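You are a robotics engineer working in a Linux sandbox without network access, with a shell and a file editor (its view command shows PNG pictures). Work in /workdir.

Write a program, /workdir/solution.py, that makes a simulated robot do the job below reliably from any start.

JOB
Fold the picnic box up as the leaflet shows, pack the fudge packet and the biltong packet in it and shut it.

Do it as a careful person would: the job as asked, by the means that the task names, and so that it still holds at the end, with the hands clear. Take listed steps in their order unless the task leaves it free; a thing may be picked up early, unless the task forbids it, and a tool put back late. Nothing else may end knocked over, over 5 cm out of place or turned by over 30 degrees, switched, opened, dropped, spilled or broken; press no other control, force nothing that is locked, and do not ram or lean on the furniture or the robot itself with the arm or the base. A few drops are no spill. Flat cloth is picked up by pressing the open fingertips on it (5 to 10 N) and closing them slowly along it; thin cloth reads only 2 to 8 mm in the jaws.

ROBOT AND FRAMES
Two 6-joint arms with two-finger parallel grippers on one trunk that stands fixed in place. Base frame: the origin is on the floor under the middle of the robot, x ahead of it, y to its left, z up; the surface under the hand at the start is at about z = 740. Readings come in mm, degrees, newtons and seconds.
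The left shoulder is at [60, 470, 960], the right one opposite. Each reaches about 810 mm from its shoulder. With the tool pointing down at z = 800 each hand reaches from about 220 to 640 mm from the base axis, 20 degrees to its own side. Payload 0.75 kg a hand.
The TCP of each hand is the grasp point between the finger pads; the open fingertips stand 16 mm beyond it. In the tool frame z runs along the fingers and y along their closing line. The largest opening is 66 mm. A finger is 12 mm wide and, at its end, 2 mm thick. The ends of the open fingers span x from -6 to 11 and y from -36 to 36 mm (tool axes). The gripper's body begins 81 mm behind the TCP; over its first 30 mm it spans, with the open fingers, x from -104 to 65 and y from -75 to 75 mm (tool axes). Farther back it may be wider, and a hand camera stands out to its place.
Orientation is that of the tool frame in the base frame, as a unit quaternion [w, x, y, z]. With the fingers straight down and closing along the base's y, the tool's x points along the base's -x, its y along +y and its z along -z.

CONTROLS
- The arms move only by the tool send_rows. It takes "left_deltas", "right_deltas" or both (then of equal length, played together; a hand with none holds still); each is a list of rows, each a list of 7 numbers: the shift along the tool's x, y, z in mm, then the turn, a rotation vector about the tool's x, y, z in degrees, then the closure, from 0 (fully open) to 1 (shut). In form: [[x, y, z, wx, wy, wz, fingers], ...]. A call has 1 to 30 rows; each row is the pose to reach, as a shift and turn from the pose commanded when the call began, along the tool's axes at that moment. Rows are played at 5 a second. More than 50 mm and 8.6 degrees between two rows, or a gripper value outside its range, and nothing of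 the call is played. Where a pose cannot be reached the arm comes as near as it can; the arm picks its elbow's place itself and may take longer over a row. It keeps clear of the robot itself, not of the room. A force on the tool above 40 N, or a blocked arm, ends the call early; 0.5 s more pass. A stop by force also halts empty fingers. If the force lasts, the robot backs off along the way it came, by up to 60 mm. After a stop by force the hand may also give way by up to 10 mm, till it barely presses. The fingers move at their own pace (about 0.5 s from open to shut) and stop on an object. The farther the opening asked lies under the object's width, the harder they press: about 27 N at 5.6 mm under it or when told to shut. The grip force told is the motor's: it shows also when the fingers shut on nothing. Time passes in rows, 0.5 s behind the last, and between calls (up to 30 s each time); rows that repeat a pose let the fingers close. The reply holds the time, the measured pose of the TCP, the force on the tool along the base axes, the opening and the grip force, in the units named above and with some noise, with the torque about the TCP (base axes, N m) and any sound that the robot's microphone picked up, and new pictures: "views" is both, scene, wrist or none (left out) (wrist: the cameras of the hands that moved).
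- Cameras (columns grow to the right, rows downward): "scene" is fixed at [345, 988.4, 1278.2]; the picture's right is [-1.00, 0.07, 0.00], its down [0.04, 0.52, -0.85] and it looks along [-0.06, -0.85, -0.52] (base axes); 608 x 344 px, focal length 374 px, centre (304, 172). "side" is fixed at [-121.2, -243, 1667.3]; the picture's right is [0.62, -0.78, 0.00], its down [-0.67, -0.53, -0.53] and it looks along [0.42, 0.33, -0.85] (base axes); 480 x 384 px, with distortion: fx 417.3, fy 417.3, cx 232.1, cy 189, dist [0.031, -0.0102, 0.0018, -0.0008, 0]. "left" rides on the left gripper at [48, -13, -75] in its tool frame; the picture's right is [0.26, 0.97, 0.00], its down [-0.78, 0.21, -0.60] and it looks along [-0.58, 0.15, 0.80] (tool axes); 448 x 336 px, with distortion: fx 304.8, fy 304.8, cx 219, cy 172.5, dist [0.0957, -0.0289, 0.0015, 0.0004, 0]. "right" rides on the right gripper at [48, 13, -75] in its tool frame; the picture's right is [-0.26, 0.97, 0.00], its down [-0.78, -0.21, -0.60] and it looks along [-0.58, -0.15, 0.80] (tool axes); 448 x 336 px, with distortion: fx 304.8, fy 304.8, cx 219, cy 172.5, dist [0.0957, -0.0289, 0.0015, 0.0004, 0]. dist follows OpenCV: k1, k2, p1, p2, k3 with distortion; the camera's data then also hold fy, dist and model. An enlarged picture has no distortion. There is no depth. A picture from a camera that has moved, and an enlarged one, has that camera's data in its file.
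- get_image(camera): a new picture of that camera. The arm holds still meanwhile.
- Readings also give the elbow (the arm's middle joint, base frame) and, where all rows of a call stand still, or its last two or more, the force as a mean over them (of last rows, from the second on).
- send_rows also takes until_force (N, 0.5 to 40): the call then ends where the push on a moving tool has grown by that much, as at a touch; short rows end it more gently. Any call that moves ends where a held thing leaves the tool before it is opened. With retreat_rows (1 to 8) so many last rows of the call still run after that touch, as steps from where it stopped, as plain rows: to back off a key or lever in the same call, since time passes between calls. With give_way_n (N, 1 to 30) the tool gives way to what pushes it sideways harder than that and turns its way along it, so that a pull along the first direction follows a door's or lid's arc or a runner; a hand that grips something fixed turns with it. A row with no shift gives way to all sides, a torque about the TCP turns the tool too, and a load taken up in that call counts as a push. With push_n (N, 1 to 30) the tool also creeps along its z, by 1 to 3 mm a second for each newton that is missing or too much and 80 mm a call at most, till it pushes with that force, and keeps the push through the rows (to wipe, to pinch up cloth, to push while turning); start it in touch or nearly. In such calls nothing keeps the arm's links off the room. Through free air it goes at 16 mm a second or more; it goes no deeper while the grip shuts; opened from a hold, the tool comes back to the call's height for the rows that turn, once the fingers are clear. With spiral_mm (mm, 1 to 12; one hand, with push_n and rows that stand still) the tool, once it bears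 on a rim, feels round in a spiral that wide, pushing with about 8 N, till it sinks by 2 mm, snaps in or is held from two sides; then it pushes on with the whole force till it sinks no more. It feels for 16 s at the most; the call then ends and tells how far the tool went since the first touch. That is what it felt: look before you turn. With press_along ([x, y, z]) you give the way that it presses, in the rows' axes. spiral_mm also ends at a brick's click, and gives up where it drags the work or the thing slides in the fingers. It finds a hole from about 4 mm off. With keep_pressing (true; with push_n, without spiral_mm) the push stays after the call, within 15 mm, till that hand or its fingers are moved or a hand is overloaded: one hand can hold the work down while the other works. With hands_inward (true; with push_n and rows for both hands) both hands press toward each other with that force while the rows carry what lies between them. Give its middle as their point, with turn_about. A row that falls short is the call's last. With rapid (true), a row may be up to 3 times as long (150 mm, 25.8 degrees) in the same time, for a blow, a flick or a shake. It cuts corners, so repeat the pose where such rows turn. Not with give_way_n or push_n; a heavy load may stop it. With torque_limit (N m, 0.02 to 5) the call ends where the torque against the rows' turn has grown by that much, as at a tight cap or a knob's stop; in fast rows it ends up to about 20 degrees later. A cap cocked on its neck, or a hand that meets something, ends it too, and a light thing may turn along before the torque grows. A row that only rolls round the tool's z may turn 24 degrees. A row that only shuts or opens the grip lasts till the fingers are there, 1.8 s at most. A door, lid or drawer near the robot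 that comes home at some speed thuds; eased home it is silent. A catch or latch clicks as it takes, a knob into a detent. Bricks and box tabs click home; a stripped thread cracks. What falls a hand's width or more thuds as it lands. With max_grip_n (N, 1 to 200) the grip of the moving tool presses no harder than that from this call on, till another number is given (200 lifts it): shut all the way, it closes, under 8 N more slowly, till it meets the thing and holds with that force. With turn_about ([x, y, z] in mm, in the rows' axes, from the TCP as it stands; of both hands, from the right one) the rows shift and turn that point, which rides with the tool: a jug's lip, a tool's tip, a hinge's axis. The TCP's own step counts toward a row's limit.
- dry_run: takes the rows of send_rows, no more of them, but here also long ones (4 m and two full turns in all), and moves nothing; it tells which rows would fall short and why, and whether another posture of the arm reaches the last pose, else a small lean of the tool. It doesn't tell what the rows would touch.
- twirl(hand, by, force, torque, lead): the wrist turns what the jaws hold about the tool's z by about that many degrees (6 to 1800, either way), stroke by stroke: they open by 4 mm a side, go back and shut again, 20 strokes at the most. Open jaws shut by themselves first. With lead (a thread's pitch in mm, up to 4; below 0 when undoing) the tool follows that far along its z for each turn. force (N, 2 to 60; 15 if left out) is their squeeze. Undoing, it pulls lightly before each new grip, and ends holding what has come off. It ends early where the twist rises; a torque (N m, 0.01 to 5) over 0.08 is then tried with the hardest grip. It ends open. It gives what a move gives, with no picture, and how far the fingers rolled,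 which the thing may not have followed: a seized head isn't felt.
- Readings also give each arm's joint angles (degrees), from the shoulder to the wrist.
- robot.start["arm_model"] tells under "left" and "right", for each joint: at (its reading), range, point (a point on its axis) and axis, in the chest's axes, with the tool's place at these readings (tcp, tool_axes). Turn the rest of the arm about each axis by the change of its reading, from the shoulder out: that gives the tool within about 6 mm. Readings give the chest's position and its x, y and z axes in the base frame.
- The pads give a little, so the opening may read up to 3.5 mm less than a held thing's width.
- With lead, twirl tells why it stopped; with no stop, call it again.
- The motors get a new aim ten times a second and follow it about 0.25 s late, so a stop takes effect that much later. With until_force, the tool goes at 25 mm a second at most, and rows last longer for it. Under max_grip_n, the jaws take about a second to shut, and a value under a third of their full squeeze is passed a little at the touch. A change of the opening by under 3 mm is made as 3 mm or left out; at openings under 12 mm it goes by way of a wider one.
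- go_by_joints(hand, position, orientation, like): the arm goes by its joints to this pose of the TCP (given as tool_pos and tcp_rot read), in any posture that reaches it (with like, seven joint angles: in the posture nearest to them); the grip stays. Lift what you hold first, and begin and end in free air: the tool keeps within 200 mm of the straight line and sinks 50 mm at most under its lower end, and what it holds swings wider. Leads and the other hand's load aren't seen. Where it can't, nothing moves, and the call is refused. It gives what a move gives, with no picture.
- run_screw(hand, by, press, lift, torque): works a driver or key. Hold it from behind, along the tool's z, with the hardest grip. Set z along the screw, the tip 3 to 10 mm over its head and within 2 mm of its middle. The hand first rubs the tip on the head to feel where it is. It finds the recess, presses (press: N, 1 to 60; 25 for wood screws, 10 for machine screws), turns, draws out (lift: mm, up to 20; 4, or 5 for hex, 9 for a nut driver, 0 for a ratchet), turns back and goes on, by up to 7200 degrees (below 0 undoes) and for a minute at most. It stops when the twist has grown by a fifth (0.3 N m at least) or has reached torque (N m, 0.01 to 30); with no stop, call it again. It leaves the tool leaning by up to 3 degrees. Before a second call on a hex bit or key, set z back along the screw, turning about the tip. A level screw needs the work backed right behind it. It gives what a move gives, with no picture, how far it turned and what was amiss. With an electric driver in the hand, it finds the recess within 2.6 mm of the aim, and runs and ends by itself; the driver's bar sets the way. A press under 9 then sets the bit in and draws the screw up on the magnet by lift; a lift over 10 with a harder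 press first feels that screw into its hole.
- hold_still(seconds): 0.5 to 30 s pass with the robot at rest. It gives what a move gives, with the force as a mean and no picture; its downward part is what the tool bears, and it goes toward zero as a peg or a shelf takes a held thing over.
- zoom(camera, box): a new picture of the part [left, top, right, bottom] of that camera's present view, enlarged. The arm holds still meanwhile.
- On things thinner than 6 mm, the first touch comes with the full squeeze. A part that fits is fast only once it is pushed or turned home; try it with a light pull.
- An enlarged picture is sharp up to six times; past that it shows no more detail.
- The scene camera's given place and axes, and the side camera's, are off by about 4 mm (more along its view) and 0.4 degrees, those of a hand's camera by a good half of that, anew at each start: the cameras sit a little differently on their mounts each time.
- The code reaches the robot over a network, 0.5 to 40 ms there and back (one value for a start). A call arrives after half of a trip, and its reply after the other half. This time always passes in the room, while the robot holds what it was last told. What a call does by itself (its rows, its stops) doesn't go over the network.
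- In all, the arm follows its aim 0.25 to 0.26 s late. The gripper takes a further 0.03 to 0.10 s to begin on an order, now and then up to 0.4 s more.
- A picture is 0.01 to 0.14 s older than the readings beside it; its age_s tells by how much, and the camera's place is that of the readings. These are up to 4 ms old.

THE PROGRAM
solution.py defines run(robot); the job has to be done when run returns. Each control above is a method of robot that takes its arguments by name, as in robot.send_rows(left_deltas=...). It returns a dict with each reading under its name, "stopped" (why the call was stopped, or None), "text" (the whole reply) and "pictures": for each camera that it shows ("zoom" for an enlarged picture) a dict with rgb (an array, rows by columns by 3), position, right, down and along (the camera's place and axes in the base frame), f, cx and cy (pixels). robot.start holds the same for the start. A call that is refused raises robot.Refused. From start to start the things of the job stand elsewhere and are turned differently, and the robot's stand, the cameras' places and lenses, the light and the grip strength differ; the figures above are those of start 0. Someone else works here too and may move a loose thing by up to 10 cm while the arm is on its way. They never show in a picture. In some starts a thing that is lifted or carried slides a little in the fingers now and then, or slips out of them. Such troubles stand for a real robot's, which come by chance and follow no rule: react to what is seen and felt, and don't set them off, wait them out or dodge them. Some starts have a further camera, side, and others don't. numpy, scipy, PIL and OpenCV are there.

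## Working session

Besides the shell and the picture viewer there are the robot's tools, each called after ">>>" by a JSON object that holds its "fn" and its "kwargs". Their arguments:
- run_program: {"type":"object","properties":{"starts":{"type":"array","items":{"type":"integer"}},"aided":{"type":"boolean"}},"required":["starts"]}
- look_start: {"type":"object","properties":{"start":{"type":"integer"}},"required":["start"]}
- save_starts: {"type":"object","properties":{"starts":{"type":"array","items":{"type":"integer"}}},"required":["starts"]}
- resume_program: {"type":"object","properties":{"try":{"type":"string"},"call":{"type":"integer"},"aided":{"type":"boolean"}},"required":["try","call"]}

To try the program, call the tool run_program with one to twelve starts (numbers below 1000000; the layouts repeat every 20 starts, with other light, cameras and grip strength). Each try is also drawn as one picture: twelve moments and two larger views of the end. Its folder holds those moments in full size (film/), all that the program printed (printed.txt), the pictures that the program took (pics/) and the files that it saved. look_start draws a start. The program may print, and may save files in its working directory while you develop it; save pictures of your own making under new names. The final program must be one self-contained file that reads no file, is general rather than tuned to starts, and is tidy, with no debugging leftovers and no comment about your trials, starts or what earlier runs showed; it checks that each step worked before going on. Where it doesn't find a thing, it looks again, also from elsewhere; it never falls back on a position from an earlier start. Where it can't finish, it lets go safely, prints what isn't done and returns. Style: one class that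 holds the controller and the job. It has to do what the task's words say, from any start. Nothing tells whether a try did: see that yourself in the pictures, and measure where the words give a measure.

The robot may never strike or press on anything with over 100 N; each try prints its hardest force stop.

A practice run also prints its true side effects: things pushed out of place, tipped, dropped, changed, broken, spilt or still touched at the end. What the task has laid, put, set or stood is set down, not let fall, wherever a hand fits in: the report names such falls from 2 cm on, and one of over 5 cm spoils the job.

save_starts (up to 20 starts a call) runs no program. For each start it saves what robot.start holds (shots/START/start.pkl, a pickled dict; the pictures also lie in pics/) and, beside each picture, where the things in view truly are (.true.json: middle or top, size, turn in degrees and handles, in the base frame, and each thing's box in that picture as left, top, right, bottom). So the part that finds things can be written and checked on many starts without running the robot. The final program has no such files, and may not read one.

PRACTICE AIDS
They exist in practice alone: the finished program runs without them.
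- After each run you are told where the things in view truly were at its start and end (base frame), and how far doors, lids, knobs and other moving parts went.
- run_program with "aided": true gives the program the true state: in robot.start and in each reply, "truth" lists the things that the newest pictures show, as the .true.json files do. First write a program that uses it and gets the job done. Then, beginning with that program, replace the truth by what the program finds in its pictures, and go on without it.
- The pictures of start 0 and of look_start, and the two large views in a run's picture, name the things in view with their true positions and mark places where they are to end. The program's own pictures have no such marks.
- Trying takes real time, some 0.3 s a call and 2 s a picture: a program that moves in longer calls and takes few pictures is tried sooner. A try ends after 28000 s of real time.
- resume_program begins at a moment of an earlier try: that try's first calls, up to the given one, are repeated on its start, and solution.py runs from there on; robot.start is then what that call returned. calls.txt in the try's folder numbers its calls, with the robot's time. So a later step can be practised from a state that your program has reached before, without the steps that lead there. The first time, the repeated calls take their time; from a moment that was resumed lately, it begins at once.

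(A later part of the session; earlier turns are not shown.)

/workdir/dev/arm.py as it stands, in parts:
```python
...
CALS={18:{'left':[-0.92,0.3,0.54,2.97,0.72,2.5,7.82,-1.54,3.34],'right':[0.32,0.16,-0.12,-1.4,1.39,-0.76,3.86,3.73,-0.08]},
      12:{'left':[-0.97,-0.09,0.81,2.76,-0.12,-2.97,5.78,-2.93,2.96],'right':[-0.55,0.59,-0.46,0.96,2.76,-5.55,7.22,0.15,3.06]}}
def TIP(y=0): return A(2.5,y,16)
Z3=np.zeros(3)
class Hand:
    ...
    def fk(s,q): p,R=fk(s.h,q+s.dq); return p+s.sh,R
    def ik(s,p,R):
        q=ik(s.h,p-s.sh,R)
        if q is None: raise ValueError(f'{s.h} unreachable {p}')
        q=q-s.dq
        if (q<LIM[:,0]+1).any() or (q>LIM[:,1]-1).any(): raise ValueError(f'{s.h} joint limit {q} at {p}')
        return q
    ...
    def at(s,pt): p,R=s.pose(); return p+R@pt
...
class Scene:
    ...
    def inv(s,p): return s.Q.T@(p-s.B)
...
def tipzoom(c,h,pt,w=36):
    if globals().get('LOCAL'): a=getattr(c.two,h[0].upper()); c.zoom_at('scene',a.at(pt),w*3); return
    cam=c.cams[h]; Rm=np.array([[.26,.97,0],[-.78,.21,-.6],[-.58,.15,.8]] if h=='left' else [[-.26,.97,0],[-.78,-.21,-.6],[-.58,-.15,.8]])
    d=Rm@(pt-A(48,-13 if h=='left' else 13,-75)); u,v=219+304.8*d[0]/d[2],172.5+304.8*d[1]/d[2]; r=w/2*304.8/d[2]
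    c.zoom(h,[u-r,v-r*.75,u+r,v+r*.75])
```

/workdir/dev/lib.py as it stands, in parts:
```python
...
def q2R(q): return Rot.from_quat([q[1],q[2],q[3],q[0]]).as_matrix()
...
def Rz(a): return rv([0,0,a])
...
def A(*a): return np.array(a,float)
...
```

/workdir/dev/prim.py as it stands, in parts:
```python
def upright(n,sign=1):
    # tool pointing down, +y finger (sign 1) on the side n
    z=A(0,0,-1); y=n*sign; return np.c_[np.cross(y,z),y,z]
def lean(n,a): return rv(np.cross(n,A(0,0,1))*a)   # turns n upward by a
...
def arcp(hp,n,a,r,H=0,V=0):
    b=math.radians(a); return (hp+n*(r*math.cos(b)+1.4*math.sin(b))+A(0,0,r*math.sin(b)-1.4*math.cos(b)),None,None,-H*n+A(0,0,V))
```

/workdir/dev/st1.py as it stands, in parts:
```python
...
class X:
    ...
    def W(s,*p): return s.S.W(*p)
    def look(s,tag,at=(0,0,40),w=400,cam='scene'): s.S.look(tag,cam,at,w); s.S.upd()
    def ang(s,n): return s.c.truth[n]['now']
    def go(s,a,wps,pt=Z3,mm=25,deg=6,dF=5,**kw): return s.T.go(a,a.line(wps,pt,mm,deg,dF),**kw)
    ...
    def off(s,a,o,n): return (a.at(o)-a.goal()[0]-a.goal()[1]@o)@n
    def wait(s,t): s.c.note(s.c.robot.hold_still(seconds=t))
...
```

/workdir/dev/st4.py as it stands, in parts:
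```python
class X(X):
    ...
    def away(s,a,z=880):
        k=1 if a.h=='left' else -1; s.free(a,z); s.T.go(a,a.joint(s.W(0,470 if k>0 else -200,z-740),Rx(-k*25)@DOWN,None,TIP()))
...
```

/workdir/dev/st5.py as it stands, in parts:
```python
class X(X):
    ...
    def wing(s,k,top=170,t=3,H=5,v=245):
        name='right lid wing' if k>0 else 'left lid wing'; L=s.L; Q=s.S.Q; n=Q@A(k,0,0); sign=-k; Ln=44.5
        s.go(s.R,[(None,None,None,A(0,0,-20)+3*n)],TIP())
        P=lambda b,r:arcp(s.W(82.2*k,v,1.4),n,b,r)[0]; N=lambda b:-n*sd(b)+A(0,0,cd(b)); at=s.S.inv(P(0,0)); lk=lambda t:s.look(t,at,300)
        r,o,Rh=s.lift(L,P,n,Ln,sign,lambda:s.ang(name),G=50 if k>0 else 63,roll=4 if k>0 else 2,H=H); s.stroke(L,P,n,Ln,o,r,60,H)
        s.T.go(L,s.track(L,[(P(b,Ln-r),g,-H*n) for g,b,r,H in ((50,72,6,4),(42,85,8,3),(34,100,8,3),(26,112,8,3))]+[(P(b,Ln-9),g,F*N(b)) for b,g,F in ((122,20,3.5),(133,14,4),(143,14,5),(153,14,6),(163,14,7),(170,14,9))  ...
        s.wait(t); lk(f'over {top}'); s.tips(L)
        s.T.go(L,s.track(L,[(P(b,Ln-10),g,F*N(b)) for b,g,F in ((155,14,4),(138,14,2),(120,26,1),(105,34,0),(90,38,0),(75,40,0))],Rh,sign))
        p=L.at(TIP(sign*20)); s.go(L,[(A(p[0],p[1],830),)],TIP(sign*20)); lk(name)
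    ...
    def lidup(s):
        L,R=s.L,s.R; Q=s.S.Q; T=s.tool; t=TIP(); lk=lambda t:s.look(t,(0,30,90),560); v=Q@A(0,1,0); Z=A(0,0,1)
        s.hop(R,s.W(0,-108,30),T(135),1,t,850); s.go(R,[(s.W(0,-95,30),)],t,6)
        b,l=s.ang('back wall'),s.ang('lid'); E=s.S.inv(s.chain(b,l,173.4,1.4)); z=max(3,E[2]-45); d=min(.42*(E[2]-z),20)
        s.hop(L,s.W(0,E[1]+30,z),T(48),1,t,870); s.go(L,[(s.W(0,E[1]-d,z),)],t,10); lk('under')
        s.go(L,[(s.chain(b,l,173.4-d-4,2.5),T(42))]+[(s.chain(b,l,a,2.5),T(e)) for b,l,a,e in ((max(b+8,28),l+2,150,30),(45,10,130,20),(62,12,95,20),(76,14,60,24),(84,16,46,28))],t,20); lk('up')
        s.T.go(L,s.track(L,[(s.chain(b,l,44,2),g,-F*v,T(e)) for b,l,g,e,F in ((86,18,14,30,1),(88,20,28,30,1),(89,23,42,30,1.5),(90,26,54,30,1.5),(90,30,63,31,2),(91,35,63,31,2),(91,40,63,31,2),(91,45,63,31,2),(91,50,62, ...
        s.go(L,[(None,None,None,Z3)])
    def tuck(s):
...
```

>>> {"fn": "resume_program", "kwargs": {"try": "044_start12", "call": 240, "aided": true}}

```text
start 12: the program ran to its end; ended at 544 s after 141 calls; force stops 0; side effects: picnic lid is still touched; picture: runs/046_start12/film.png
truly, at the start (base frame, mm): picnic box middle [375.0, 124.0, 741.0], turned 8.0 degrees; fudge packet middle [304.0, -193.0, 751.0], turned -94.0 degrees; picnic box inside top [375.0, 126.0, 743.0], turned 8.0 degrees; biltong packet middle [424.0, -258.0, 751.0], turned 177.0 degrees; picnic box left side middle [263.0, 109.0, 741.0], turned to 0.0 degrees (shut 90.0, open 0.0); picnic box front wall middle [391.0, 7.0, 741.0], turned to -0.0 degrees (shut 90.0, open 0.0); picnic box left front ear middle [279.0, -7.0, 741.0], turned to -0.0 degrees (shut 90.0, open 0.0); picnic box wall top middle [395.0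, -22.0, 741.0], turned to -0.0 degrees (shut 90.0, open 0.0); picnic box inner wall middle [399.0, -52.0, 741.0], turned to -0.0 degrees (shut 90.0, open 0.0); picnic box right side middle [487.0, 140.0, 741.0], turned to 0.0 degrees (shut 90.0, open 0.0); picnic box back wall middle [359.0, 242.0, 741.0], turned to -0.0 degrees (shut 90.0, open 0.0); picnic box right front ear middle [503.0, 23.0, 741.0], turned to -0.0 degrees (shut 90.0, open 0.0); picnic box left back ear middle [247.0, 225.0, 741.0], turned to 0.0 degrees (shut 90.0, open 0.0); picnic box right back ear middle [471.0, 256.0, 741.0], turned to 0.0 degrees (shut 90.0, open 0.0); picnic box lid middle [344.0, 354.0, 741.0], turned to 0.0 degrees (shut 90.0, open 0.0); soap mould leaflet middle [676.0, -126.0, 873.0], turned 90.0 degrees
truly, at the end (base frame, mm): picnic box middle [377.0, -84.0, 742.0], turned 0.0 degrees; fudge packet middle [345.0, -86.0, 754.0], turned -89.0 degrees; picnic box inside top [377.0, -82.0, 743.0], turned 0.0 degrees; biltong packet middle [409.0, -82.0, 754.0], turned 91.0 degrees; picnic box left lid wing middle [274.0, 151.0, 742.0], turned to 0.0 degrees (shut 90.0, open 0.0); picnic box lid middle [376.0, 147.0, 741.0], turned to 0.0 degrees (shut 90.0, open 0.0); picnic box back wall middle [376.0, 34.0, 741.0], turned to -0.0 degrees (shut 90.0, open 0.0); picnic box right lid wing middle [455.0, 151.0, 762.0], turned to 99.0 degrees (shut 90.0, open 0.0); picnic box right back ear middle [434.0, -2.0, 767.0], turned to 102.6 degrees (shut 90.0, open 0.0); picnic box left back ear middle [319.0, 1.0, 768.0], turned to 95.9 degrees (shut 90.0, open 0.0); picnic box lid flap middle [376.0, 243.0, 761.0], turned to 65.1 degrees (shut 90.0, open 0.0); picnic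 box right side middle [463.0, -84.0, 768.0], turned to 91.2 degrees (shut 90.0, open 0.0); picnic box left side middle [290.0, -84.0, 768.0], turned to 90.2 degrees (shut 90.0, open 0.0); picnic box inner wall middle [377.0, -169.0, 769.0], turned to 98.7 degrees (shut 90.0, open 0.0); picnic box wall top middle [377.0, -172.0, 795.0], turned to 80.4 degrees (shut 90.0, open 0.0); picnic box front wall middle [377.0, -176.0, 768.0], turned to 89.6 degrees (shut 90.0, open 0.0)
truly, parts that move: picnic box left side turns from 90 (shut) to 0 (open) degrees: 0 at the start, 0 to 91.4 on the way, 90.2 at the end; picnic box front wall turns from 90 (shut) to 0 (open) degrees: -0 at the start, -0 to 89.6 on the way, 89.6 at the end; picnic box left front ear turns from 90 (shut) to 0 (open) degrees: -0 at the start, -0 to -0 on the way, -0 at the end; picnic box wall top turns from 90 (shut) to 0 (open) degrees: -0 at the start, -0 to 80.5 on the way, 80.4 at the end; picnic box inner wall turns from 90 (shut) to 0 (open) degrees: -0 at the start, -0 to 99.9 on the way, 98.7 at the end; picnic box right side turns from 90 (shut) to 0 (open) degrees: 0 at the start, 0 to 91.4 on the way, 91.2 at the end; picnic box back wall turns from 90 (shut) to 0 (open) degrees: -0 at the start, -0 to 72.2 on the way, -0 at the end; picnic box right front ear turns from 90 (shut) to 0 (open) degrees: -0 at the start, -0 to 89.6 on the way, 89.6 at the end
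```

```bash
cd /workdir; dev/show 4 0.65
```

```text
   stroke from 0.0 to 42: off 1.5 gf 1.5 tip [ -1.5 308.2 146.4]
[253] lift t=365.8 ls:91 fw:90 lfe:90 wt:80 iw:99 rs:91 rfe:90 lbe:96 rbe:103 l:6 lf:1 [345.0, 84.0, 741.0] 3.0 0
[256] scooped t=370.4 ls:91 fw:90 lfe:90 wt:80 iw:99 rs:91 bw:8 rfe:90 lbe:96 rbe:103 l:26 lf:1 [345.0, 84.0, 741.0] 3.0 0
[258] gripped t=372.3 ls:91 fw:90 lfe:90 wt:80 iw:99 rs:91 bw:8 rfe:90 lbe:96 rbe:103 l:25 lf:5 [345.0, 84.0, 741.0] 3.0 0
    left +y [ -4.3 299.6 109.4] -y [ -4.2 298.4 110.9] F [-2.1 -0.9  0.7] T [-4.5 11.2 -5. ] gap 2.0 gf 27.1 dq [-0.1 -0.4 -0.2 -0.4 -0.3  0.1]
[261] back up t=377.7 ls:91 fw:90 lfe:90 wt:80 iw:99 rs:91 bw:72 rfe:90 lbe:96 rbe:103 l:22 lf:-3 [344.0, 84.0, 741.0] 3.0 0
[264] flap t=384.0 ls:91 fw:90 lfe:90 wt:80 iw:99 rs:91 bw:4 rfe:90 lbe:96 rbe:103 l:9 lf:128 [344.0, 84.0, 741.0] 2.0 0
[268] rest t=388.2 ls:91 fw:90 lfe:90 wt:80 iw:99 rs:91 bw:11 rfe:90 lbe:96 rbe:103 l:10 lf:65 [344.0, 84.0, 741.0] 2.0 0
[274] step 7 t=395.0 ls:91 fw:90 lfe:90 wt:80 iw:99 rs:91 bw:11 rfe:90 lbe:96 rbe:103 l:10 lf:65 [345.0, 84.0, 741.0] 1.0 0
[275] packets t=395.0 ls:91 fw:90 lfe:90 wt:80 iw:99 rs:91 bw:11 rfe:90 lbe:96 rbe:103 l:10 lf:65 [345.0, 84.0, 741.0] 1.0 0
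    right +y [  72.5 -319.3    5.4] -y [  69.  -367.5    5.4] F [-2.  -0.8  3.6] T [ 0.1  3.  -1. ] gap 48.4 gf 3.6 dq [ 0.1 -0.3  0.7  0.1 -0.4  0.2]
[283] grip t=406.2 ls:91 fw:90 lfe:90 wt:80 iw:99 rs:91 bw:11 rfe:90 lbe:96 rbe:103 l:10 lf:65 [345.0, 84.0, 741.0] 1.0 0
    right +y [  72.3 -319.1   17.6] -y [  68.5 -367.3   17.6] F [ 4.1  2.1 -3.8] T [ 3.8 -9.1  6. ] gap 48.4 gf 3.4 dq [ 0.1 -0.5  0.9  0.  -0.6 -0.2]
[289] over t=415.0 ls:91 fw:90 lfe:90 wt:80 iw:99 rs:91 bw:11 lbe:96 rbe:103 l:10 lf:65 [345.0, 84.0, 741.0] 1.0 0
[293] packed t=420.2 ls:91 fw:90 lfe:90 wt:80 iw:99 rs:91 bw:11 rfe:90 lbe:96 rbe:103 l:10 lf:65 [347.0, 84.0, 741.0] 2.0 0
biltong packet [30.1  1.9 14. ] 92.0 0
    right +y [ -28.8 -273.9    5.6] -y [ -71.8 -269.     5.7] F [-1.7 -1.1  1.1] T [8.2 5.7 1. ] gap 43.3 gf 5.8 dq [ 0.3 -0.   0.3  0.3 -0.2 -0.6]
[301] grip t=431.0 ls:91 fw:90 lfe:90 wt:80 iw:99 rs:91 bw:11 lbe:96 rbe:103 l:10 lf:65 [347.0, 84.0, 741.0] 2.0 0
    right +y [ -29.4 -273.4   20.1] -y [ -72.2 -268.8   20.2] F [ 2.2  0.7 -3.6] T [-4.1 -3.9  3. ] gap 43.1 gf 6.0 dq [ 0.3  0.2  0.4  1.1 -0.6 -1. ]
[306] over t=437.2 ls:91 fw:90 lfe:90 wt:80 iw:99 rs:91 bw:11 rfe:90 lbe:96 rbe:103 l:10 lf:65 [347.0, 84.0, 741.0] 2.0 0
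[310] packed t=442.6 ls:90 fw:90 lfe:90 wt:80 iw:99 rs:91 bw:11 rfe:90 lbe:96 rbe:103 l:10 lf:65 [346.0, 84.0, 741.0] 2.0 0
fudge packet [-31.1  -1.9  14. ] -88.0 0
[321] slid t=457.7 ls:90 fw:90 lfe:90 wt:80 iw:99 rs:91 bw:11 rfe:90 lbe:96 rbe:103 l:9 [377.0, -85.0, 741.0] 0.0 0
[326] held t=467.0 ls:90 fw:90 lfe:90 wt:80 iw:99 rs:91 lbe:96 rbe:103 lf:65 [377.0, -83.0, 741.0] 0.0 0
   stroke from 0.0 to 40: off -13.9 gf 0.1 tip [103.3 239.8  23. ]
[334] lift t=480.2 ls:90 lfe:90 wt:80 iw:99 rs:91 lbe:96 rbe:103 rlw:1 lf:65 [377.0, -83.0, 742.0] 0.0 0
   stroke from 1.2 to 40: off 2.1 gf 2.6 tip [119.3 251.   25.8]
[339] lift t=486.8 ls:90 lfe:90 wt:80 iw:99 rs:91 lbe:96 rbe:103 rlw:14 lf:65 [377.0, -83.0, 742.0] 0.0 0
   stroke from 14.2 to 60: off 2.3 gf 3.4 tip [107.9 250.5  29.1]
[345] over 170 t=497.8 ls:90 fw:90 lfe:90 wt:80 iw:99 rs:91 lbe:96 rbe:103 rlw:172 lf:65 [377.0, -83.0, 742.0] 0.0 0
    left +y [ 35.6 249.4   8.8] -y [ 49.6 249.6   7.8] F [ 2.4  0.7 16.1] T [-2. -7. -7.] gap 14.1 gf 0.1 dq [-0.3 -0.1 -0.1 -0.9 -0.1  1. ]
[348] right lid wing t=500.6 ls:90 fw:90 lfe:90 wt:80 iw:99 rs:91 lbe:96 rbe:103 rlw:99 lf:65 [377.0, -83.0, 742.0] 0.0 0
   stroke from 0.1 to 40: off -14.8 gf 0.0 tip [-102.4  249.8   30.5]
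[356] lift t=511.3 ls:90 fw:90 lfe:90 wt:80 iw:99 rs:91 lbe:96 rbe:103 rlw:99 lf:65 [377.0, -83.0, 742.0] 0.0 0
   stroke from 0.0 to 40: off -16.0 gf 0.0 tip [-101.2  249.4   30.3]
[361] lift t=517.9 ls:90 fw:90 lfe:90 wt:80 iw:99 rs:91 lbe:96 rbe:103 rlw:99 lf:65 [377.0, -84.0, 742.0] 0.0 0
   stroke from 0.0 to 40: off -14.3 gf 0.1 tip [-102.9  249.5   29.8]
[366] lift t=524.4 ls:90 fw:90 lfe:90 wt:80 iw:99 rs:91 lbe:96 rbe:103 rlw:99 lf:65 [377.0, -84.0, 742.0] 0.0 0
   stroke from 0.0 to 40: off -14.6 gf 0.1 tip [-102.5  250.1   29.3]
[371] lift t=530.9 ls:90 fw:90 lfe:90 wt:80 iw:99 rs:91 lbe:96 rbe:103 rlw:99 lf:65 [377.0, -84.0, 742.0] 0.0 0
   stroke from 0.0 to 40: off -15.0 gf 0.1 tip [-102.2  250.    30.6]
[376] lift t=537.5 ls:90 fw:90 lfe:90 wt:80 iw:99 rs:91 lbe:96 rbe:103 rlw:99 lf:65 [377.0, -84.0, 742.0] 0.0 0
   stroke from 0.0 to 40: off -14.5 gf 0.1 tip [-102.7  249.1   30.3]
[381] lift t=544.1 ls:90 fw:90 lfe:90 wt:80 iw:99 rs:91 lbe:96 rbe:103 rlw:99 lf:65 [377.0, -84.0, 742.0] 0.0 0
Traceback (most recent call last):
  File "solution.py", line 671, in run
    try: main(c,robot)
         ~~~~^^^^^^^^^
  File "solution.py", line 666, in main
    x.slide(378,-85); x.flatten(); x.wing(1); x.wing(-1); x.away(L); x.away(R); x.look('rest',(0,200,90),600); x.lidup(); x.tuck()
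                                              ~~~~~~^^^^
  File "solution.py", line 611, in wing
    r,o,Rh=s.lift(L,P,n,Ln,sign,lambda:s.ang(name),G=50 if k>0 else 63,roll=4 if k>0 else 2,H=H); s.stroke(L,P,n,Ln,o,r,60,H)
           ~~~~~~^^^^^^^^^^^^^^^^^^^^^^^^^^^^^^^^^^^^^^^^^^^^^^^^^^^^^^^^^^^^^^^^^^^^^^^^^^^^^^^
  File "solution.py", line 409, in lift
    raise RuntimeError('no lift')
RuntimeError: no lift
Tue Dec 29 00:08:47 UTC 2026
```

```bash
cd /workdir; cat > dev/strk.py <<'E'
import sys
for f in ('lib','kin','vis','arm'): exec(open(f'/workdir/dev/{f}.py').read())
run,a,b,h,side=sys.argv[1],int(sys.argv[2]),int(sys.argv[3]),sys.argv[4],int(sys.argv[5])
L=pickle.load(open(f'runs/{run}/log.pkl','rb')); off=L[0].get('call0',0); cal=CALS[int(run.split('start')[1])][h]
B=None
for i,r in enumerate(L):
    for t in r.get('truth',[]) or []:
        if t['name']=='picnic box': B=A(*t['centre'][:2],740); Q=Rz(t['yaw'])
    if not a<=i+off<=b or h+'_tool_pos' not in r or 'cmd' not in r: continue
    q=ik(h,A(*r[h+'_tool_pos']),q2R(r[h+'_tcp_rot'])); p,R=fk(h,q+cal[:6]); p=p+cal[6:9]; g=r[h+'_finger_gap']
    qg,_,_,_,F,_=r['two'][h]; pg,Rg=fk(h,A(*qg)+cal[:6]); pg=pg+cal[6:9]; o=TIP(side*g/2)
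    print(i+off,r['time'],'tip',Q.T@(p+R@o-B),'goal',Q.T@(pg+Rg@o-B),'ff',Q.T@A(*F),'F',Q.T@A(*r[h+'_force']),'gap',g,'gf',r[h+'_grasp_force'],'y',np.round(Q.T@R[:,1]*57.3,0),'dq',A(*qg)-q)
E
python3 dev/strk.py 046_start12 327 342 left -1; echo; python3 dev/strk.py 046_start12 349 366 left 1
```

```text
327 467.7 tip [-50.6 624.8 244.7] goal [-47.6 621.8 247. ] ff [0. 0. 0.] F [-0.7 -0.1 -0.9] gap 33.0 gf 0.0 y [ -1.  52. -24.] dq [-0.9  0.3 -0.8  0.   0.5  0.2]
328 472.2 tip [134.9 248.9  85.6] goal [134.7 245.   90. ] ff [0. 0. 0.] F [-4.4  3.2  0.8] gap 49.9 gf 0.0 y [-57.  -1.   4.] dq [-0.2 -0.2 -0.6 -0.4  0.5  0.5]
329 473.7 tip [135.7 248.5   7.2] goal [134.7 245.    9. ] ff [0. 0. 0.] F [-0.8  0.9  1.1] gap 49.9 gf 0.0 y [-57.  -1.   4.] dq [-0.1 -0.2  0.1 -0.6 -0.2  0.8]
330 474.8 tip [136.4 247.8   0.2] goal [134.5 245.    0. ] ff [ 0.  0. -3.] F [-1.4  1.3 10.4] gap 49.5 gf 0.1 y [-57.  -0.   4.] dq [-0.1  0.  -0.  -0.7  0.   0.5]
331 476.8 tip [127.8 249.9   1.8] goal [127.2 245.   -0. ] ff [-5.  0.  0.] F [ 4.2  2.1 -1.8] gap 51.0 gf 2.9 y [-57.  -1.   4.] dq [-0.2  0.2 -0.1 -0.7 -0.7  0.9]
332 478.7 tip [103.3 239.8  23. ] goal [117.1 245.   28.9] ff [-5.  0.  0.] F [ 6.2 -3.5 -1.8] gap 49.9 gf 0.1 y [-57.   1.   5.] dq [ 1.4 -0.3 -0.6 -0.1 -0.8  0.6]
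333 480.2 tip [137.9 251.8   6.7] goal [136.7 245.   10. ] ff [0. 0. 0.] F [-5.4  3.1  1.3] gap 49.9 gf 0.3 y [-57.  -1.   4.] dq [-0.5 -0.  -0.7 -0.5  0.4  0.6]
335 481.4 tip [137.5 252.3   0.3] goal [134.4 245.    0. ] ff [ 0.  0. -3.] F [-2.6  2.7  9.8] gap 49.3 gf 0.0 y [-57.  -1.   4.] dq [-0.6 -0.   0.1 -0.7 -0.6  0.6]
336 483.3 tip [127.7 251.    0.5] goal [126.9 245.   -0. ] ff [-5.  0.  0.] F [6.5 1.2 0.9] gap 50.4 gf 1.0 y [-57.  -1.   4.] dq [-0.3 -0.   0.2 -0.6 -0.9  1.1]
337 485.2 tip [120.  251.   25.8] goal [117.8 245.   28. ] ff [-5.  0.  0.] F [11.9 -3.2 -2.6] gap 51.3 gf 2.6 y [-57.  -1.   4.] dq [-0.4 -0.2 -0.1 -0.7 -0.1  0.9]
338 486.8 tip [138.  251.7   6.7] goal [136.7 245.   10. ] ff [0. 0. 0.] F [-5.   2.4  1.3] gap 49.9 gf 0.1 y [-57.  -1.   4.] dq [-0.4 -0.3 -0.2 -0.7 -0.1  0.5]
340 487.9 tip [139.1 251.    1.9] goal [134.7 245.    2. ] ff [0. 0. 0.] F [-0.1  1.1  3. ] gap 49.9 gf 0.1 y [-57.  -1.   3.] dq [-0.5  0.  -0.1 -0.8  0.2  0.5]
341 489.6 tip [126.  250.3   1. ] goal [126.3 245.    1.9] ff [-5.  0.  0.] F [ 9.3 -1.4 -1.1] gap 51.3 gf 2.8 y [-57.  -1.   4.] dq [-0.1 -0.1  0.  -0.9 -0.7  1.1]
342 491.7 tip [108.4 250.5  29.1] goal [106.2 245.   30.2] ff [-5.  0.  0.] F [10.6 -2.6 -0.3] gap 51.0 gf 3.4 y [-57.  -1.   4.] dq [-0.3 -0.3  0.3 -0.8 -0.6  0.9]

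349 501.6 tip [ 54.1 257.7  88.1] goal [ 53.  251.2  92.7] ff [0. 0. 0.] F [-1.  -1.4 -3.1] gap 38.5 gf 0.1 y [-57.  -1.   4.] dq [-0.4 -0.3 -0.4 -0.7 -0.   0.8]
350 503.3 tip [-128.2  246.5   90.9] goal [-135.  245.   90.] ff [0. 0. 0.] F [ 1.8 -3.1 -0.9] gap 63.6 gf 0.0 y [-57.  -0.  -3.] dq [-0.6  0.1  0.1 -0.9  0.4  0.4]
351 504.8 tip [-129.7  246.1    8.8] goal [-135.  245.    9.] ff [0. 0. 0.] F [ 0.1 -0.8  1.9] gap 63.6 gf 0.1 y [-57.  -1.  -3.] dq [-0.4  0.   0.  -1.2  0.4  1.3]
352 505.9 tip [-129.8  245.9    1.9] goal [-134.9  245.    -0. ] ff [ 0.  0. -3.] F [ 0.1  1.6 13.8] gap 63.4 gf 0.0 y [-57.  -1.  -3.] dq [-0.4  0.3  0.  -1.1  0.   1.2]
353 507.9 tip [-125.6  245.5    2.2] goal [-127.9  245.    -0. ] ff [5. 0. 0.] F [-9.6  0.2 -0.1] gap 65.3 gf 5.4 y [-57.  -0.  -3.] dq [ 0.   0.5 -0.3 -1.1  0.2  1.2]
354 509.8 tip [-102.7  249.8   30.5] goal [-117.5  245.    28.8] ff [5. 0. 0.] F [-0.4 -0.1 -2.4] gap 63.6 gf 0.0 y [-57.  -2.  -3.] dq [-1.9  0.4 -0.2 -1.2  1.2  0.9]
355 511.3 tip [-133.   245.4   10. ] goal [-137.  245.   10.] ff [0. 0. 0.] F [ 2.3 -3.6 -3.3] gap 63.6 gf 0.1 y [-57.  -1.  -3.] dq [-0.2  0.1 -0.1 -1.2  0.5  1.5]
357 512.5 tip [-132.8  248.6    2.2] goal [-135.3  245.    -0. ] ff [ 0.  0. -3.] F [-4.6  4.7 16.8] gap 64.2 gf 2.5 y [-57.  -0.  -2.] dq [-0.3  0.5 -0.3 -0.9 -0.4  0.6]
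358 514.4 tip [-126.   248.3    2.6] goal [-127.7  246.    -0. ] ff [5. 0. 0.] F [-11.2   3.9  -0.4] gap 65.1 gf 4.8 y [-57.  -0.  -3.] dq [-0.1  0.7 -0.5 -1.1  0.1  0.8]
359 516.4 tip [-101.5  250.4   30.3] goal [-117.5  246.    28.9] ff [5. 0. 0.] F [-1.1 -0.9 -2.8] gap 63.6 gf 0.0 y [-57.  -2.  -3.] dq [-1.9  0.2  0.2 -1.6  0.7  1.2]
360 517.9 tip [-132.2  246.5   10.4] goal [-137.  246.   10.] ff [0. 0. 0.] F [ 3.2 -2.2 -1.9] gap 63.6 gf 0.0 y [-57.  -1.  -3.] dq [-0.4  0.1 -0.  -1.   0.4  1. ]
362 519.0 tip [-132.3  247.4    2. ] goal [-135.1  245.    -0. ] ff [ 0.  0. -3.] F [-3.3  5.6 16.3] gap 63.8 gf 0.7 y [-57.  -0.  -3.] dq [-0.2  0.5 -0.2 -1.2 -0.2  1.2]
363 520.9 tip [-126.3  246.1    2.7] goal [-127.7  245.    -0. ] ff [5. 0. 0.] F [-9.6  2.3  0.2] gap 65.1 gf 4.1 y [-57.  -0.  -3.] dq [ 0.1  0.7 -0.5 -1.1  0.3  1.1]
364 522.9 tip [-103.2  249.5   29.7] goal [-117.5  245.    28.9] ff [5. 0. 0.] F [-0.5 -0.2 -2.7] gap 63.6 gf 0.1 y [-57.  -2.  -3.] dq [-1.8  0.2 -0.1 -1.2  1.   1. ]
365 524.4 tip [-132.6  243.8    9.7] goal [-137.  245.   10.] ff [0. 0. 0.] F [ 2.  -2.6 -2.7] gap 63.6 gf 0.1 y [-57.  -0.  -3.] dq [-0.1 -0.1  0.3 -1.2  0.4  1.3]
```

View /workdir/dev/m.png

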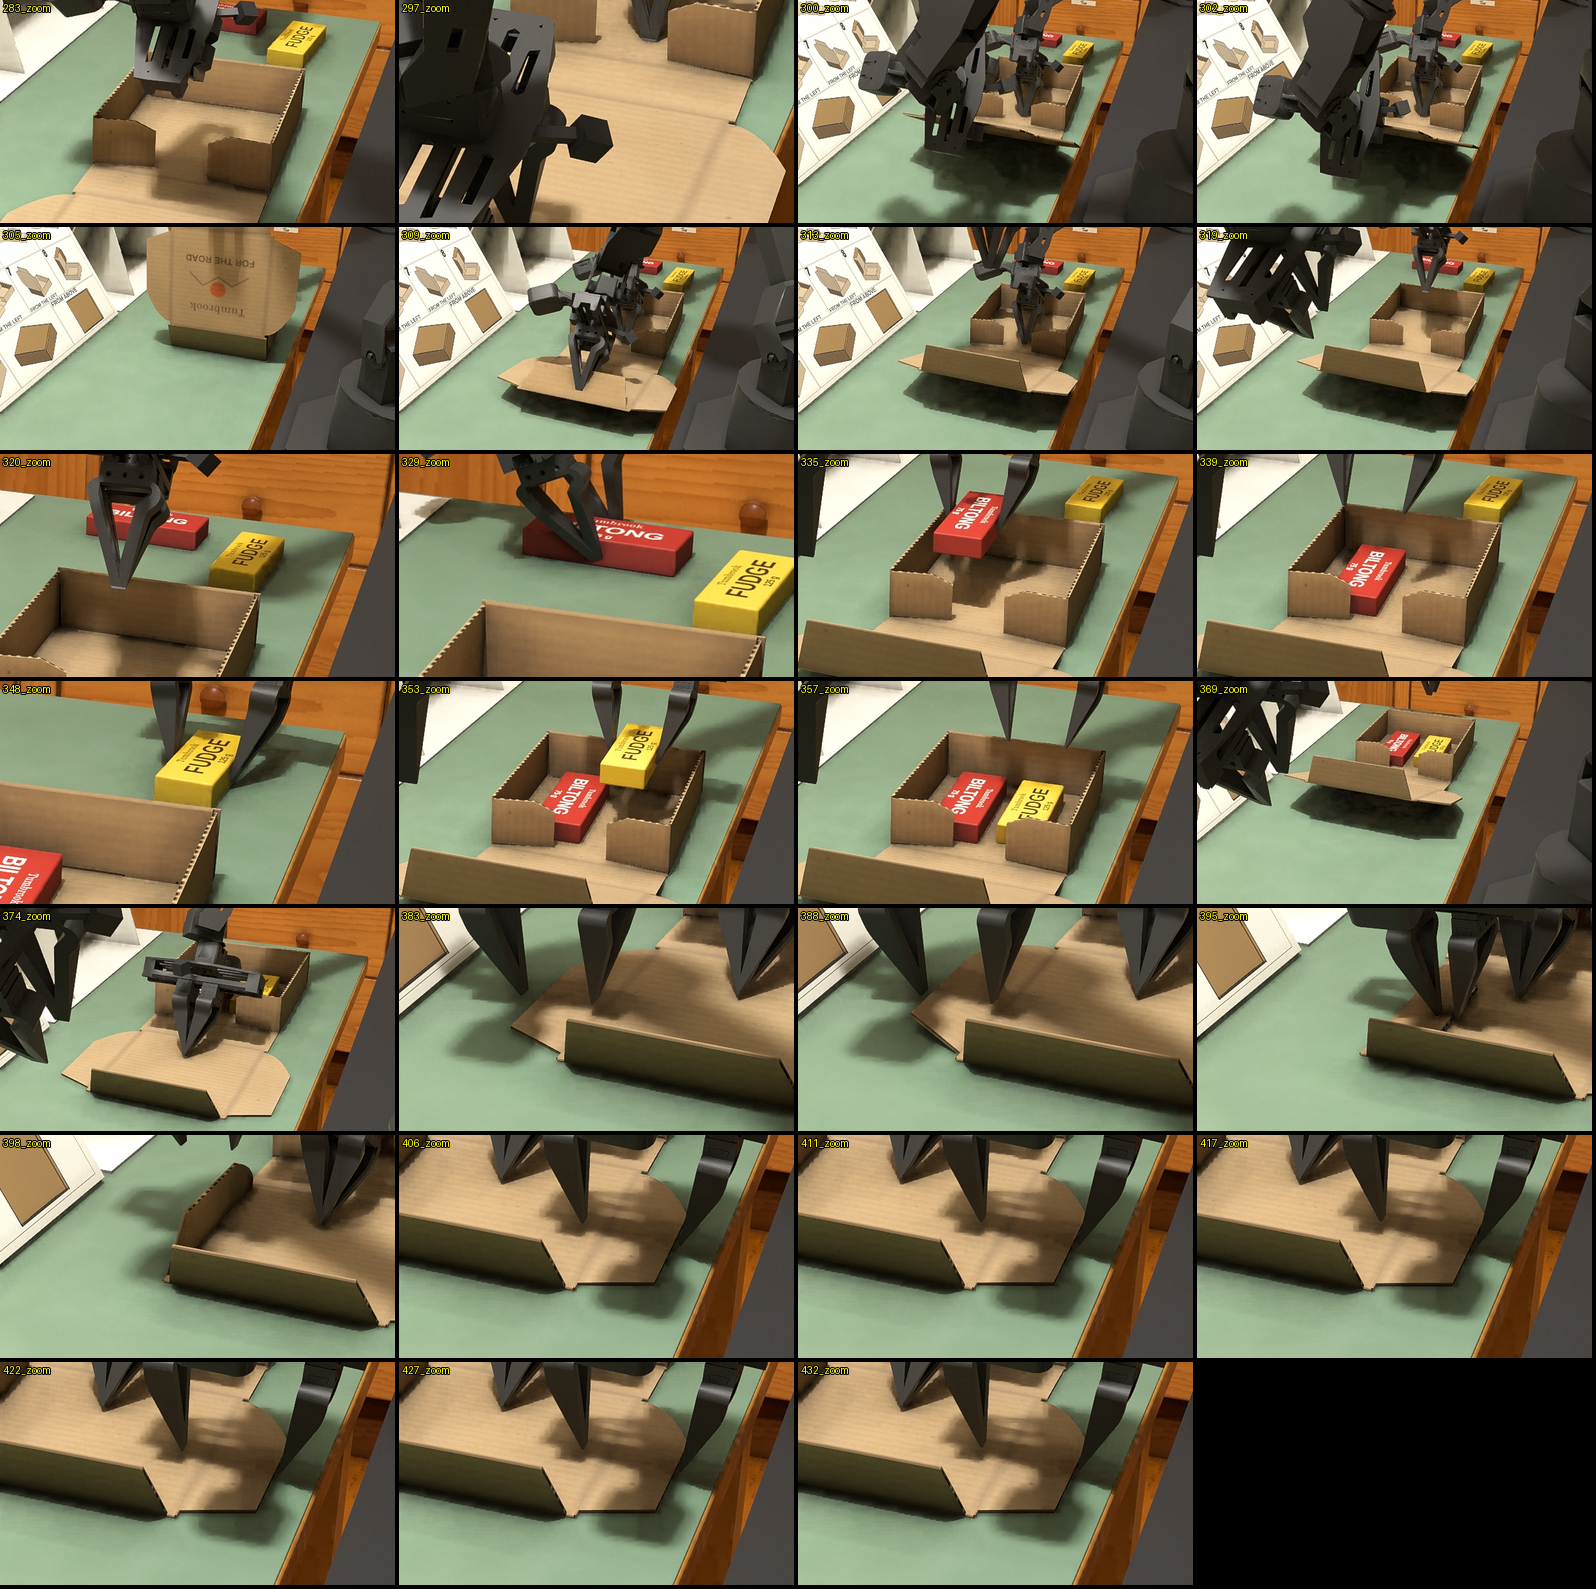

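```bash
cd /workdir; cat > dev/e33.py <<'E'
def main(c,robot):
    x=X(c,CALS[12]); L,R=x.L,x.R; s=x; k=-1; name='left lid wing'; Q=s.S.Q; n=Q@A(k,0,0); Ln=44.5; Z=A(0,0,1)
    P=lambda b,r:arcp(s.W(82.2*k,245,1.4),n,b,r)[0]
    for roll,G,H,rows,V in ((2,63,5,2,7),(5,58,5,2,7),(5,58,5,1,7),(5,58,9,1,7),(5,58,2.5,1,7),(8,58,5,1,7),(5,58,5,1,2),(5,58,9,4,7)):
        o=TIP(G/2); Rh=lean(n,-roll)@upright(n,1)
        s.go(R,[(None,None,None,A(0,0,-20)+max(3,H*.5)*n)],TIP())
        s.go(L,[(P(0,Ln+8)+Z*6,Rh,1-G/66),(P(0,Ln+8),None,None,(0,0,-3))],o,5)
        s.go(L,[(P(0,Ln),None,None,-H*n*.5-V*Z),(None,None,None,-H*n-V*Z)],o,3,dF=3); z0=s.S.inv(L.at(o)); g0=c.r['left_grasp_force']
        if rows==2: tipzoom(c,'left',o,30)
        s.go(L,[(None,None,None,-H*n)]+[(P(b,Ln),None,None,-H*n) for b in np.linspace(0,11,rows+1)[1:]],o,dF=9); a1=s.S.inv(L.at(o)); g1=c.r['left_grasp_force']; s.look('a',(-110,245,5),70); w1=s.ang(name)
        s.wait(1.5); s.look('b',(-110,245,5),70)
        print(f'== roll {roll} H {H} rows {rows} V {V}: start {z0} gf {g0} | up {a1} gf {g1} wing {w1} | later gf {c.r["left_grasp_force"]} wing {s.ang(name)}')
        s.go(L,[(P(8,Ln+3),None,None,Z3),(P(0,Ln+9)+Z*10,),(P(0,Ln-6)+Z*10,lean(n,-8)@upright(n,1)),(P(0,Ln-6)+Z*2,None,None,-3*Z),(P(0,Ln-6)+Z*10,None,None,Z3),(P(0,Ln+9)+Z*10,)],o,8,dF=9)
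E
dev/rs 046_start12 355 dev/arm.py dev/prim.py dev/st1.py dev/st2.py dev/st3.py dev/st4.py dev/st5.py dev/e33.py
```

```text
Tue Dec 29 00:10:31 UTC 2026
```

>>> {"fn": "resume_program", "kwargs": {"try": "046_start12", "call": 355, "aided": true}}

```text
start 12: the program ran to its end; ended at 580 s after 66 calls; force stops 0; side effects: picnic lid is still touched; picture: runs/047_start12/film.png
truly, at the start (base frame, mm): picnic box middle [375.0, 124.0, 741.0], turned 8.0 degrees; fudge packet middle [304.0, -193.0, 751.0], turned -94.0 degrees; picnic box inside top [375.0, 126.0, 743.0], turned 8.0 degrees; biltong packet middle [424.0, -258.0, 751.0], turned 177.0 degrees; picnic box left side middle [263.0, 109.0, 741.0], turned to 0.0 degrees (shut 90.0, open 0.0); picnic box front wall middle [391.0, 7.0, 741.0], turned to -0.0 degrees (shut 90.0, open 0.0); picnic box left front ear middle [279.0, -7.0, 741.0], turned to -0.0 degrees (shut 90.0, open 0.0); picnic box wall top middle [395.0, -22.0, 741.0], turned to -0.0 degrees (shut 90.0, open 0.0); picnic box inner wall middle [399.0, -52.0, 741.0], turned to -0.0 degrees (shut 90.0, open 0.0); picnic box right side middle [487.0, 140.0, 741.0], turned to 0.0 degrees (shut 90.0, open 0.0); picnic box back wall middle [359.0, 242.0, 741.0], turned to -0.0 degrees (shut 90.0, open 0.0); picnic box right front ear middle [503.0, 23.0, 741.0], turned to -0.0 degrees (shut 90.0, open 0.0); picnic box left back ear middle [247.0, 225.0, 741.0], turned to 0.0 degrees (shut 90.0, open 0.0); picnic box right back ear middle [471.0, 256.0, 741.0], turned to 0.0 degrees (shut 90.0, open 0.0); picnic box lid middle [344.0, 354.0, 741.0], turned to 0.0 degrees (shut 90.0, open 0.0); soap mould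 leaflet middle [676.0, -126.0, 873.0], turned 90.0 degrees
truly, at the end (base frame, mm): picnic box middle [376.0, -84.0, 742.0], turned 0.0 degrees; fudge packet middle [345.0, -86.0, 754.0], turned -89.0 degrees; picnic box inside top [376.0, -82.0, 743.0], turned 0.0 degrees; biltong packet middle [408.0, -82.0, 754.0], turned 91.0 degrees; picnic box left lid wing middle [273.0, 150.0, 741.0], turned to 0.0 degrees (shut 90.0, open 0.0); picnic box lid middle [376.0, 147.0, 741.0], turned to 0.0 degrees (shut 90.0, open 0.0); picnic box back wall middle [376.0, 34.0, 741.0], turned to -0.0 degrees (shut 90.0, open 0.0); picnic box right lid wing middle [455.0, 151.0, 762.0], turned to 99.0 degrees (shut 90.0, open 0.0); picnic box right back ear middle [433.0, -2.0, 767.0], turned to 102.6 degrees (shut 90.0, open 0.0); picnic box left back ear middle [319.0, 1.0, 768.0], turned to 95.9 degrees (shut 90.0, open 0.0); picnic box lid flap middle [376.0, 243.0, 761.0], turned to 65.1 degrees (shut 90.0, open 0.0); picnic box right side middle [462.0, -84.0, 768.0], turned to 91.2 degrees (shut 90.0, open 0.0); picnic box left side middle [290.0, -84.0, 768.0], turned to 90.2 degrees (shut 90.0, open 0.0); picnic box inner wall middle [377.0, -169.0, 769.0], turned to 98.7 degrees (shut 90.0, open 0.0); picnic box wall top middle [377.0, -173.0, 795.0], turned to 80.4 degrees (shut 90.0, open 0.0); picnic box front wall middle [377.0, -176.0, 768.0], turned to 89.6 degrees (shut 90.0, open 0.0)
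truly, parts that move: picnic box left side turns from 90 (shut) to 0 (open) degrees: 0 at the start, 0 to 91.4 on the way, 90.2 at the end; picnic box front wall turns from 90 (shut) to 0 (open) degrees: -0 at the start, -0 to 89.6 on the way, 89.6 at the end; picnic box left front ear turns from 90 (shut) to 0 (open) degrees: -0 at the start, -0 to -0 on the way, -0 at the end; picnic box wall top turns from 90 (shut) to 0 (open) degrees: -0 at the start, -0 to 80.5 on the way, 80.4 at the end; picnic box inner wall turns from 90 (shut) to 0 (open) degrees: -0 at the start, -0 to 99.9 on the way, 98.7 at the end; picnic box right side turns from 90 (shut) to 0 (open) degrees: 0 at the start, 0 to 91.4 on the way, 91.2 at the end; picnic box back wall turns from 90 (shut) to 0 (open) degrees: -0 at the start, -0 to 72.2 on the way, -0 at the end; picnic box right front ear turns from 90 (shut) to 0 (open) degrees: -0 at the start, -0 to -0 on the way, -0 at the end
```

```bash
cd /workdir; dev/show 4 0.65 | grep -v '^\['
```

```text
== roll 2 H 5 rows 2 V 7: start [-129.8  248.     2.1] gf 6.0 | up [-125.2  247.2    6.1] gf 3.9 wing 4.6 | later gf 4.4 wing 5.2
== roll 5 H 5 rows 2 V 7: start [-129.9  249.2    2.3] gf 5.7 | up [-125.3  247.5    6.5] gf 3.6 wing 5.3 | later gf 4.2 wing 5.8
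== roll 5 H 5 rows 1 V 7: start [-128.5  249.9    2.1] gf 5.5 | up [-125.3  248.8    6. ] gf 4.5 wing 4.1 | later gf 4.4 wing 5.3
== roll 5 H 9 rows 1 V 7: start [-129.1  250.5    2.3] gf 8.9 | up [-126.   249.8    3.7] gf 7.0 wing 1.8 | later gf 7.5 wing 2.4
== roll 5 H 2.5 rows 1 V 7: start [-128.6  250.2    2. ] gf 4.2 | up [-125.5  248.9    5.4] gf 2.8 wing 4.3 | later gf 2.9 wing 4.8
== roll 8 H 5 rows 1 V 7: start [-130.8  247.     2.2] gf 5.4 | up [-124.9  245.8    7.2] gf 3.7 wing 4.5 | later gf 4.2 wing 5.0
== roll 5 H 5 rows 1 V 2: start [-129.   250.2    2.1] gf 5.2 | up [-124.7  248.5    6. ] gf 3.2 wing 4.2 | later gf 4.3 wing 5.4
== roll 5 H 9 rows 4 V 7: start [-127.7  250.4    2.1] gf 9.1 | up [-124.4  249.1    5.6] gf 6.1 wing 4.0 | later gf 7.0 wing 4.6
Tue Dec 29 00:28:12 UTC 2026
```

View /workdir/dev/m.png

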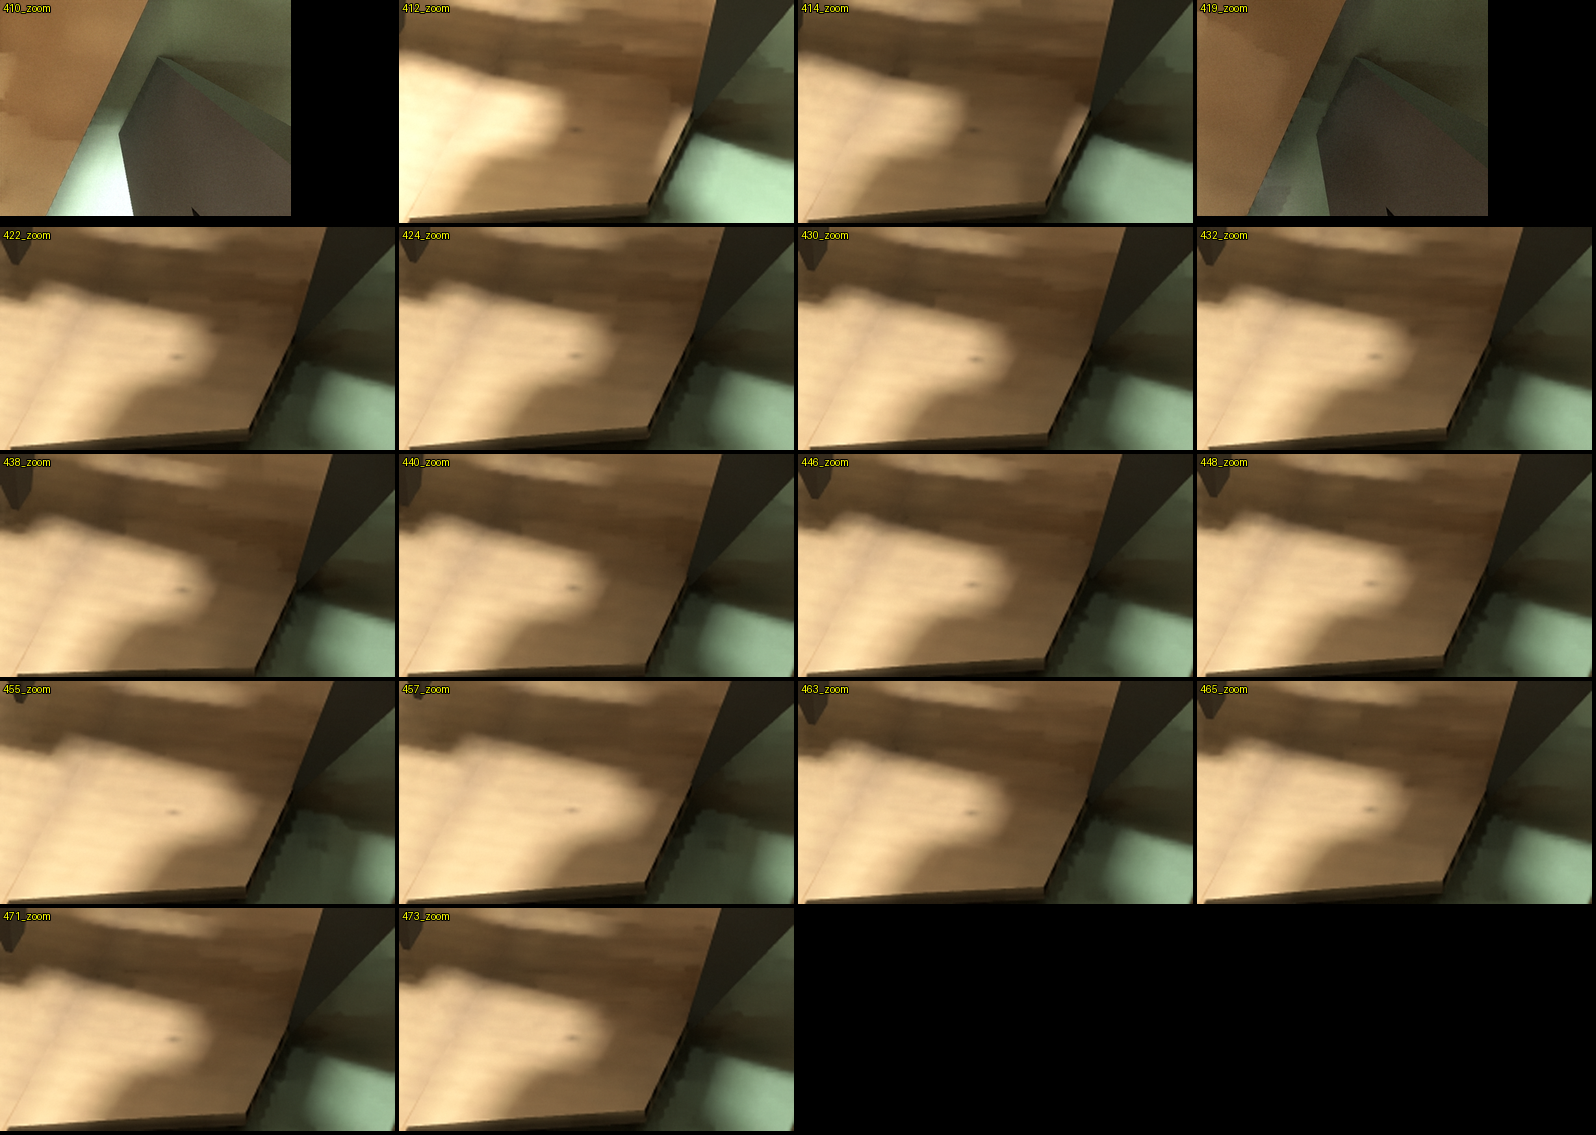

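```bash
cd /workdir; cat >> dev/st5.py <<'E'
    def stroke(s,a,P,n,Ln,o,r,top,H=6):
        Z=A(0,0,1); e=P(r,Ln); h=min(e[2]-740,9); z=e[2]-740-h; out=P(0,Ln+8)
        if r>6: H=min(H,5)
        s.go(a,[(out+Z*(z+3),),(out+Z*z,None,None,(0,0,-3 if z<.5 else 0))],o,5)
        V=2 if z<.5 else 0; s.go(a,[(e-Z*h,None,None,-H*n*.5-V*Z),(None,None,None,-H*n-V*Z),(None,None,None,-H*n)],o,3,dF=3); g0=s.c.r[a.h+"_grasp_force"]
        s.go(a,[(P(b,Ln)-Z*h,None,None,-np.interp(b,(22,40),(H,min(H,5)))*n) for b in np.linspace(r+3,top,int((top-r)/6)+1)],o)
        print(f'   stroke from {r} to {top}: off {s.off(a,o,n):.1f} gf {g0} {s.c.r[a.h+"_grasp_force"]} tip',s.S.inv(a.at(o)))
E
sed -i 's/A(0,0,-20)+3\*n/A(0,0,-20)+H*.45*n/; s/G=50 if k>0 else 63,roll=4 if k>0 else 2,H=H/G=50 if k>0 else 58,roll=4,H=H/' dev/st5.py
cat > dev/e34.py <<'E'
def main(c,robot):
    x=X(c,CALS[12]); L,R=x.L,x.R
    x.wing(-1,H=9); x.away(L); x.away(R); x.look('rest',(0,200,90),600); x.lidup(); x.tuck(); x.look('end',(0,0,40),330); x.look('end',(0,0,40),330,'side'); x.wait(20); x.look('later',(0,0,40),330)
E
dev/rs 046_start12 355 dev/arm.py dev/prim.py dev/st1.py dev/st2.py dev/st3.py dev/st4.py dev/st5.py dev/e34.py
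```

```text
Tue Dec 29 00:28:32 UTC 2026
```

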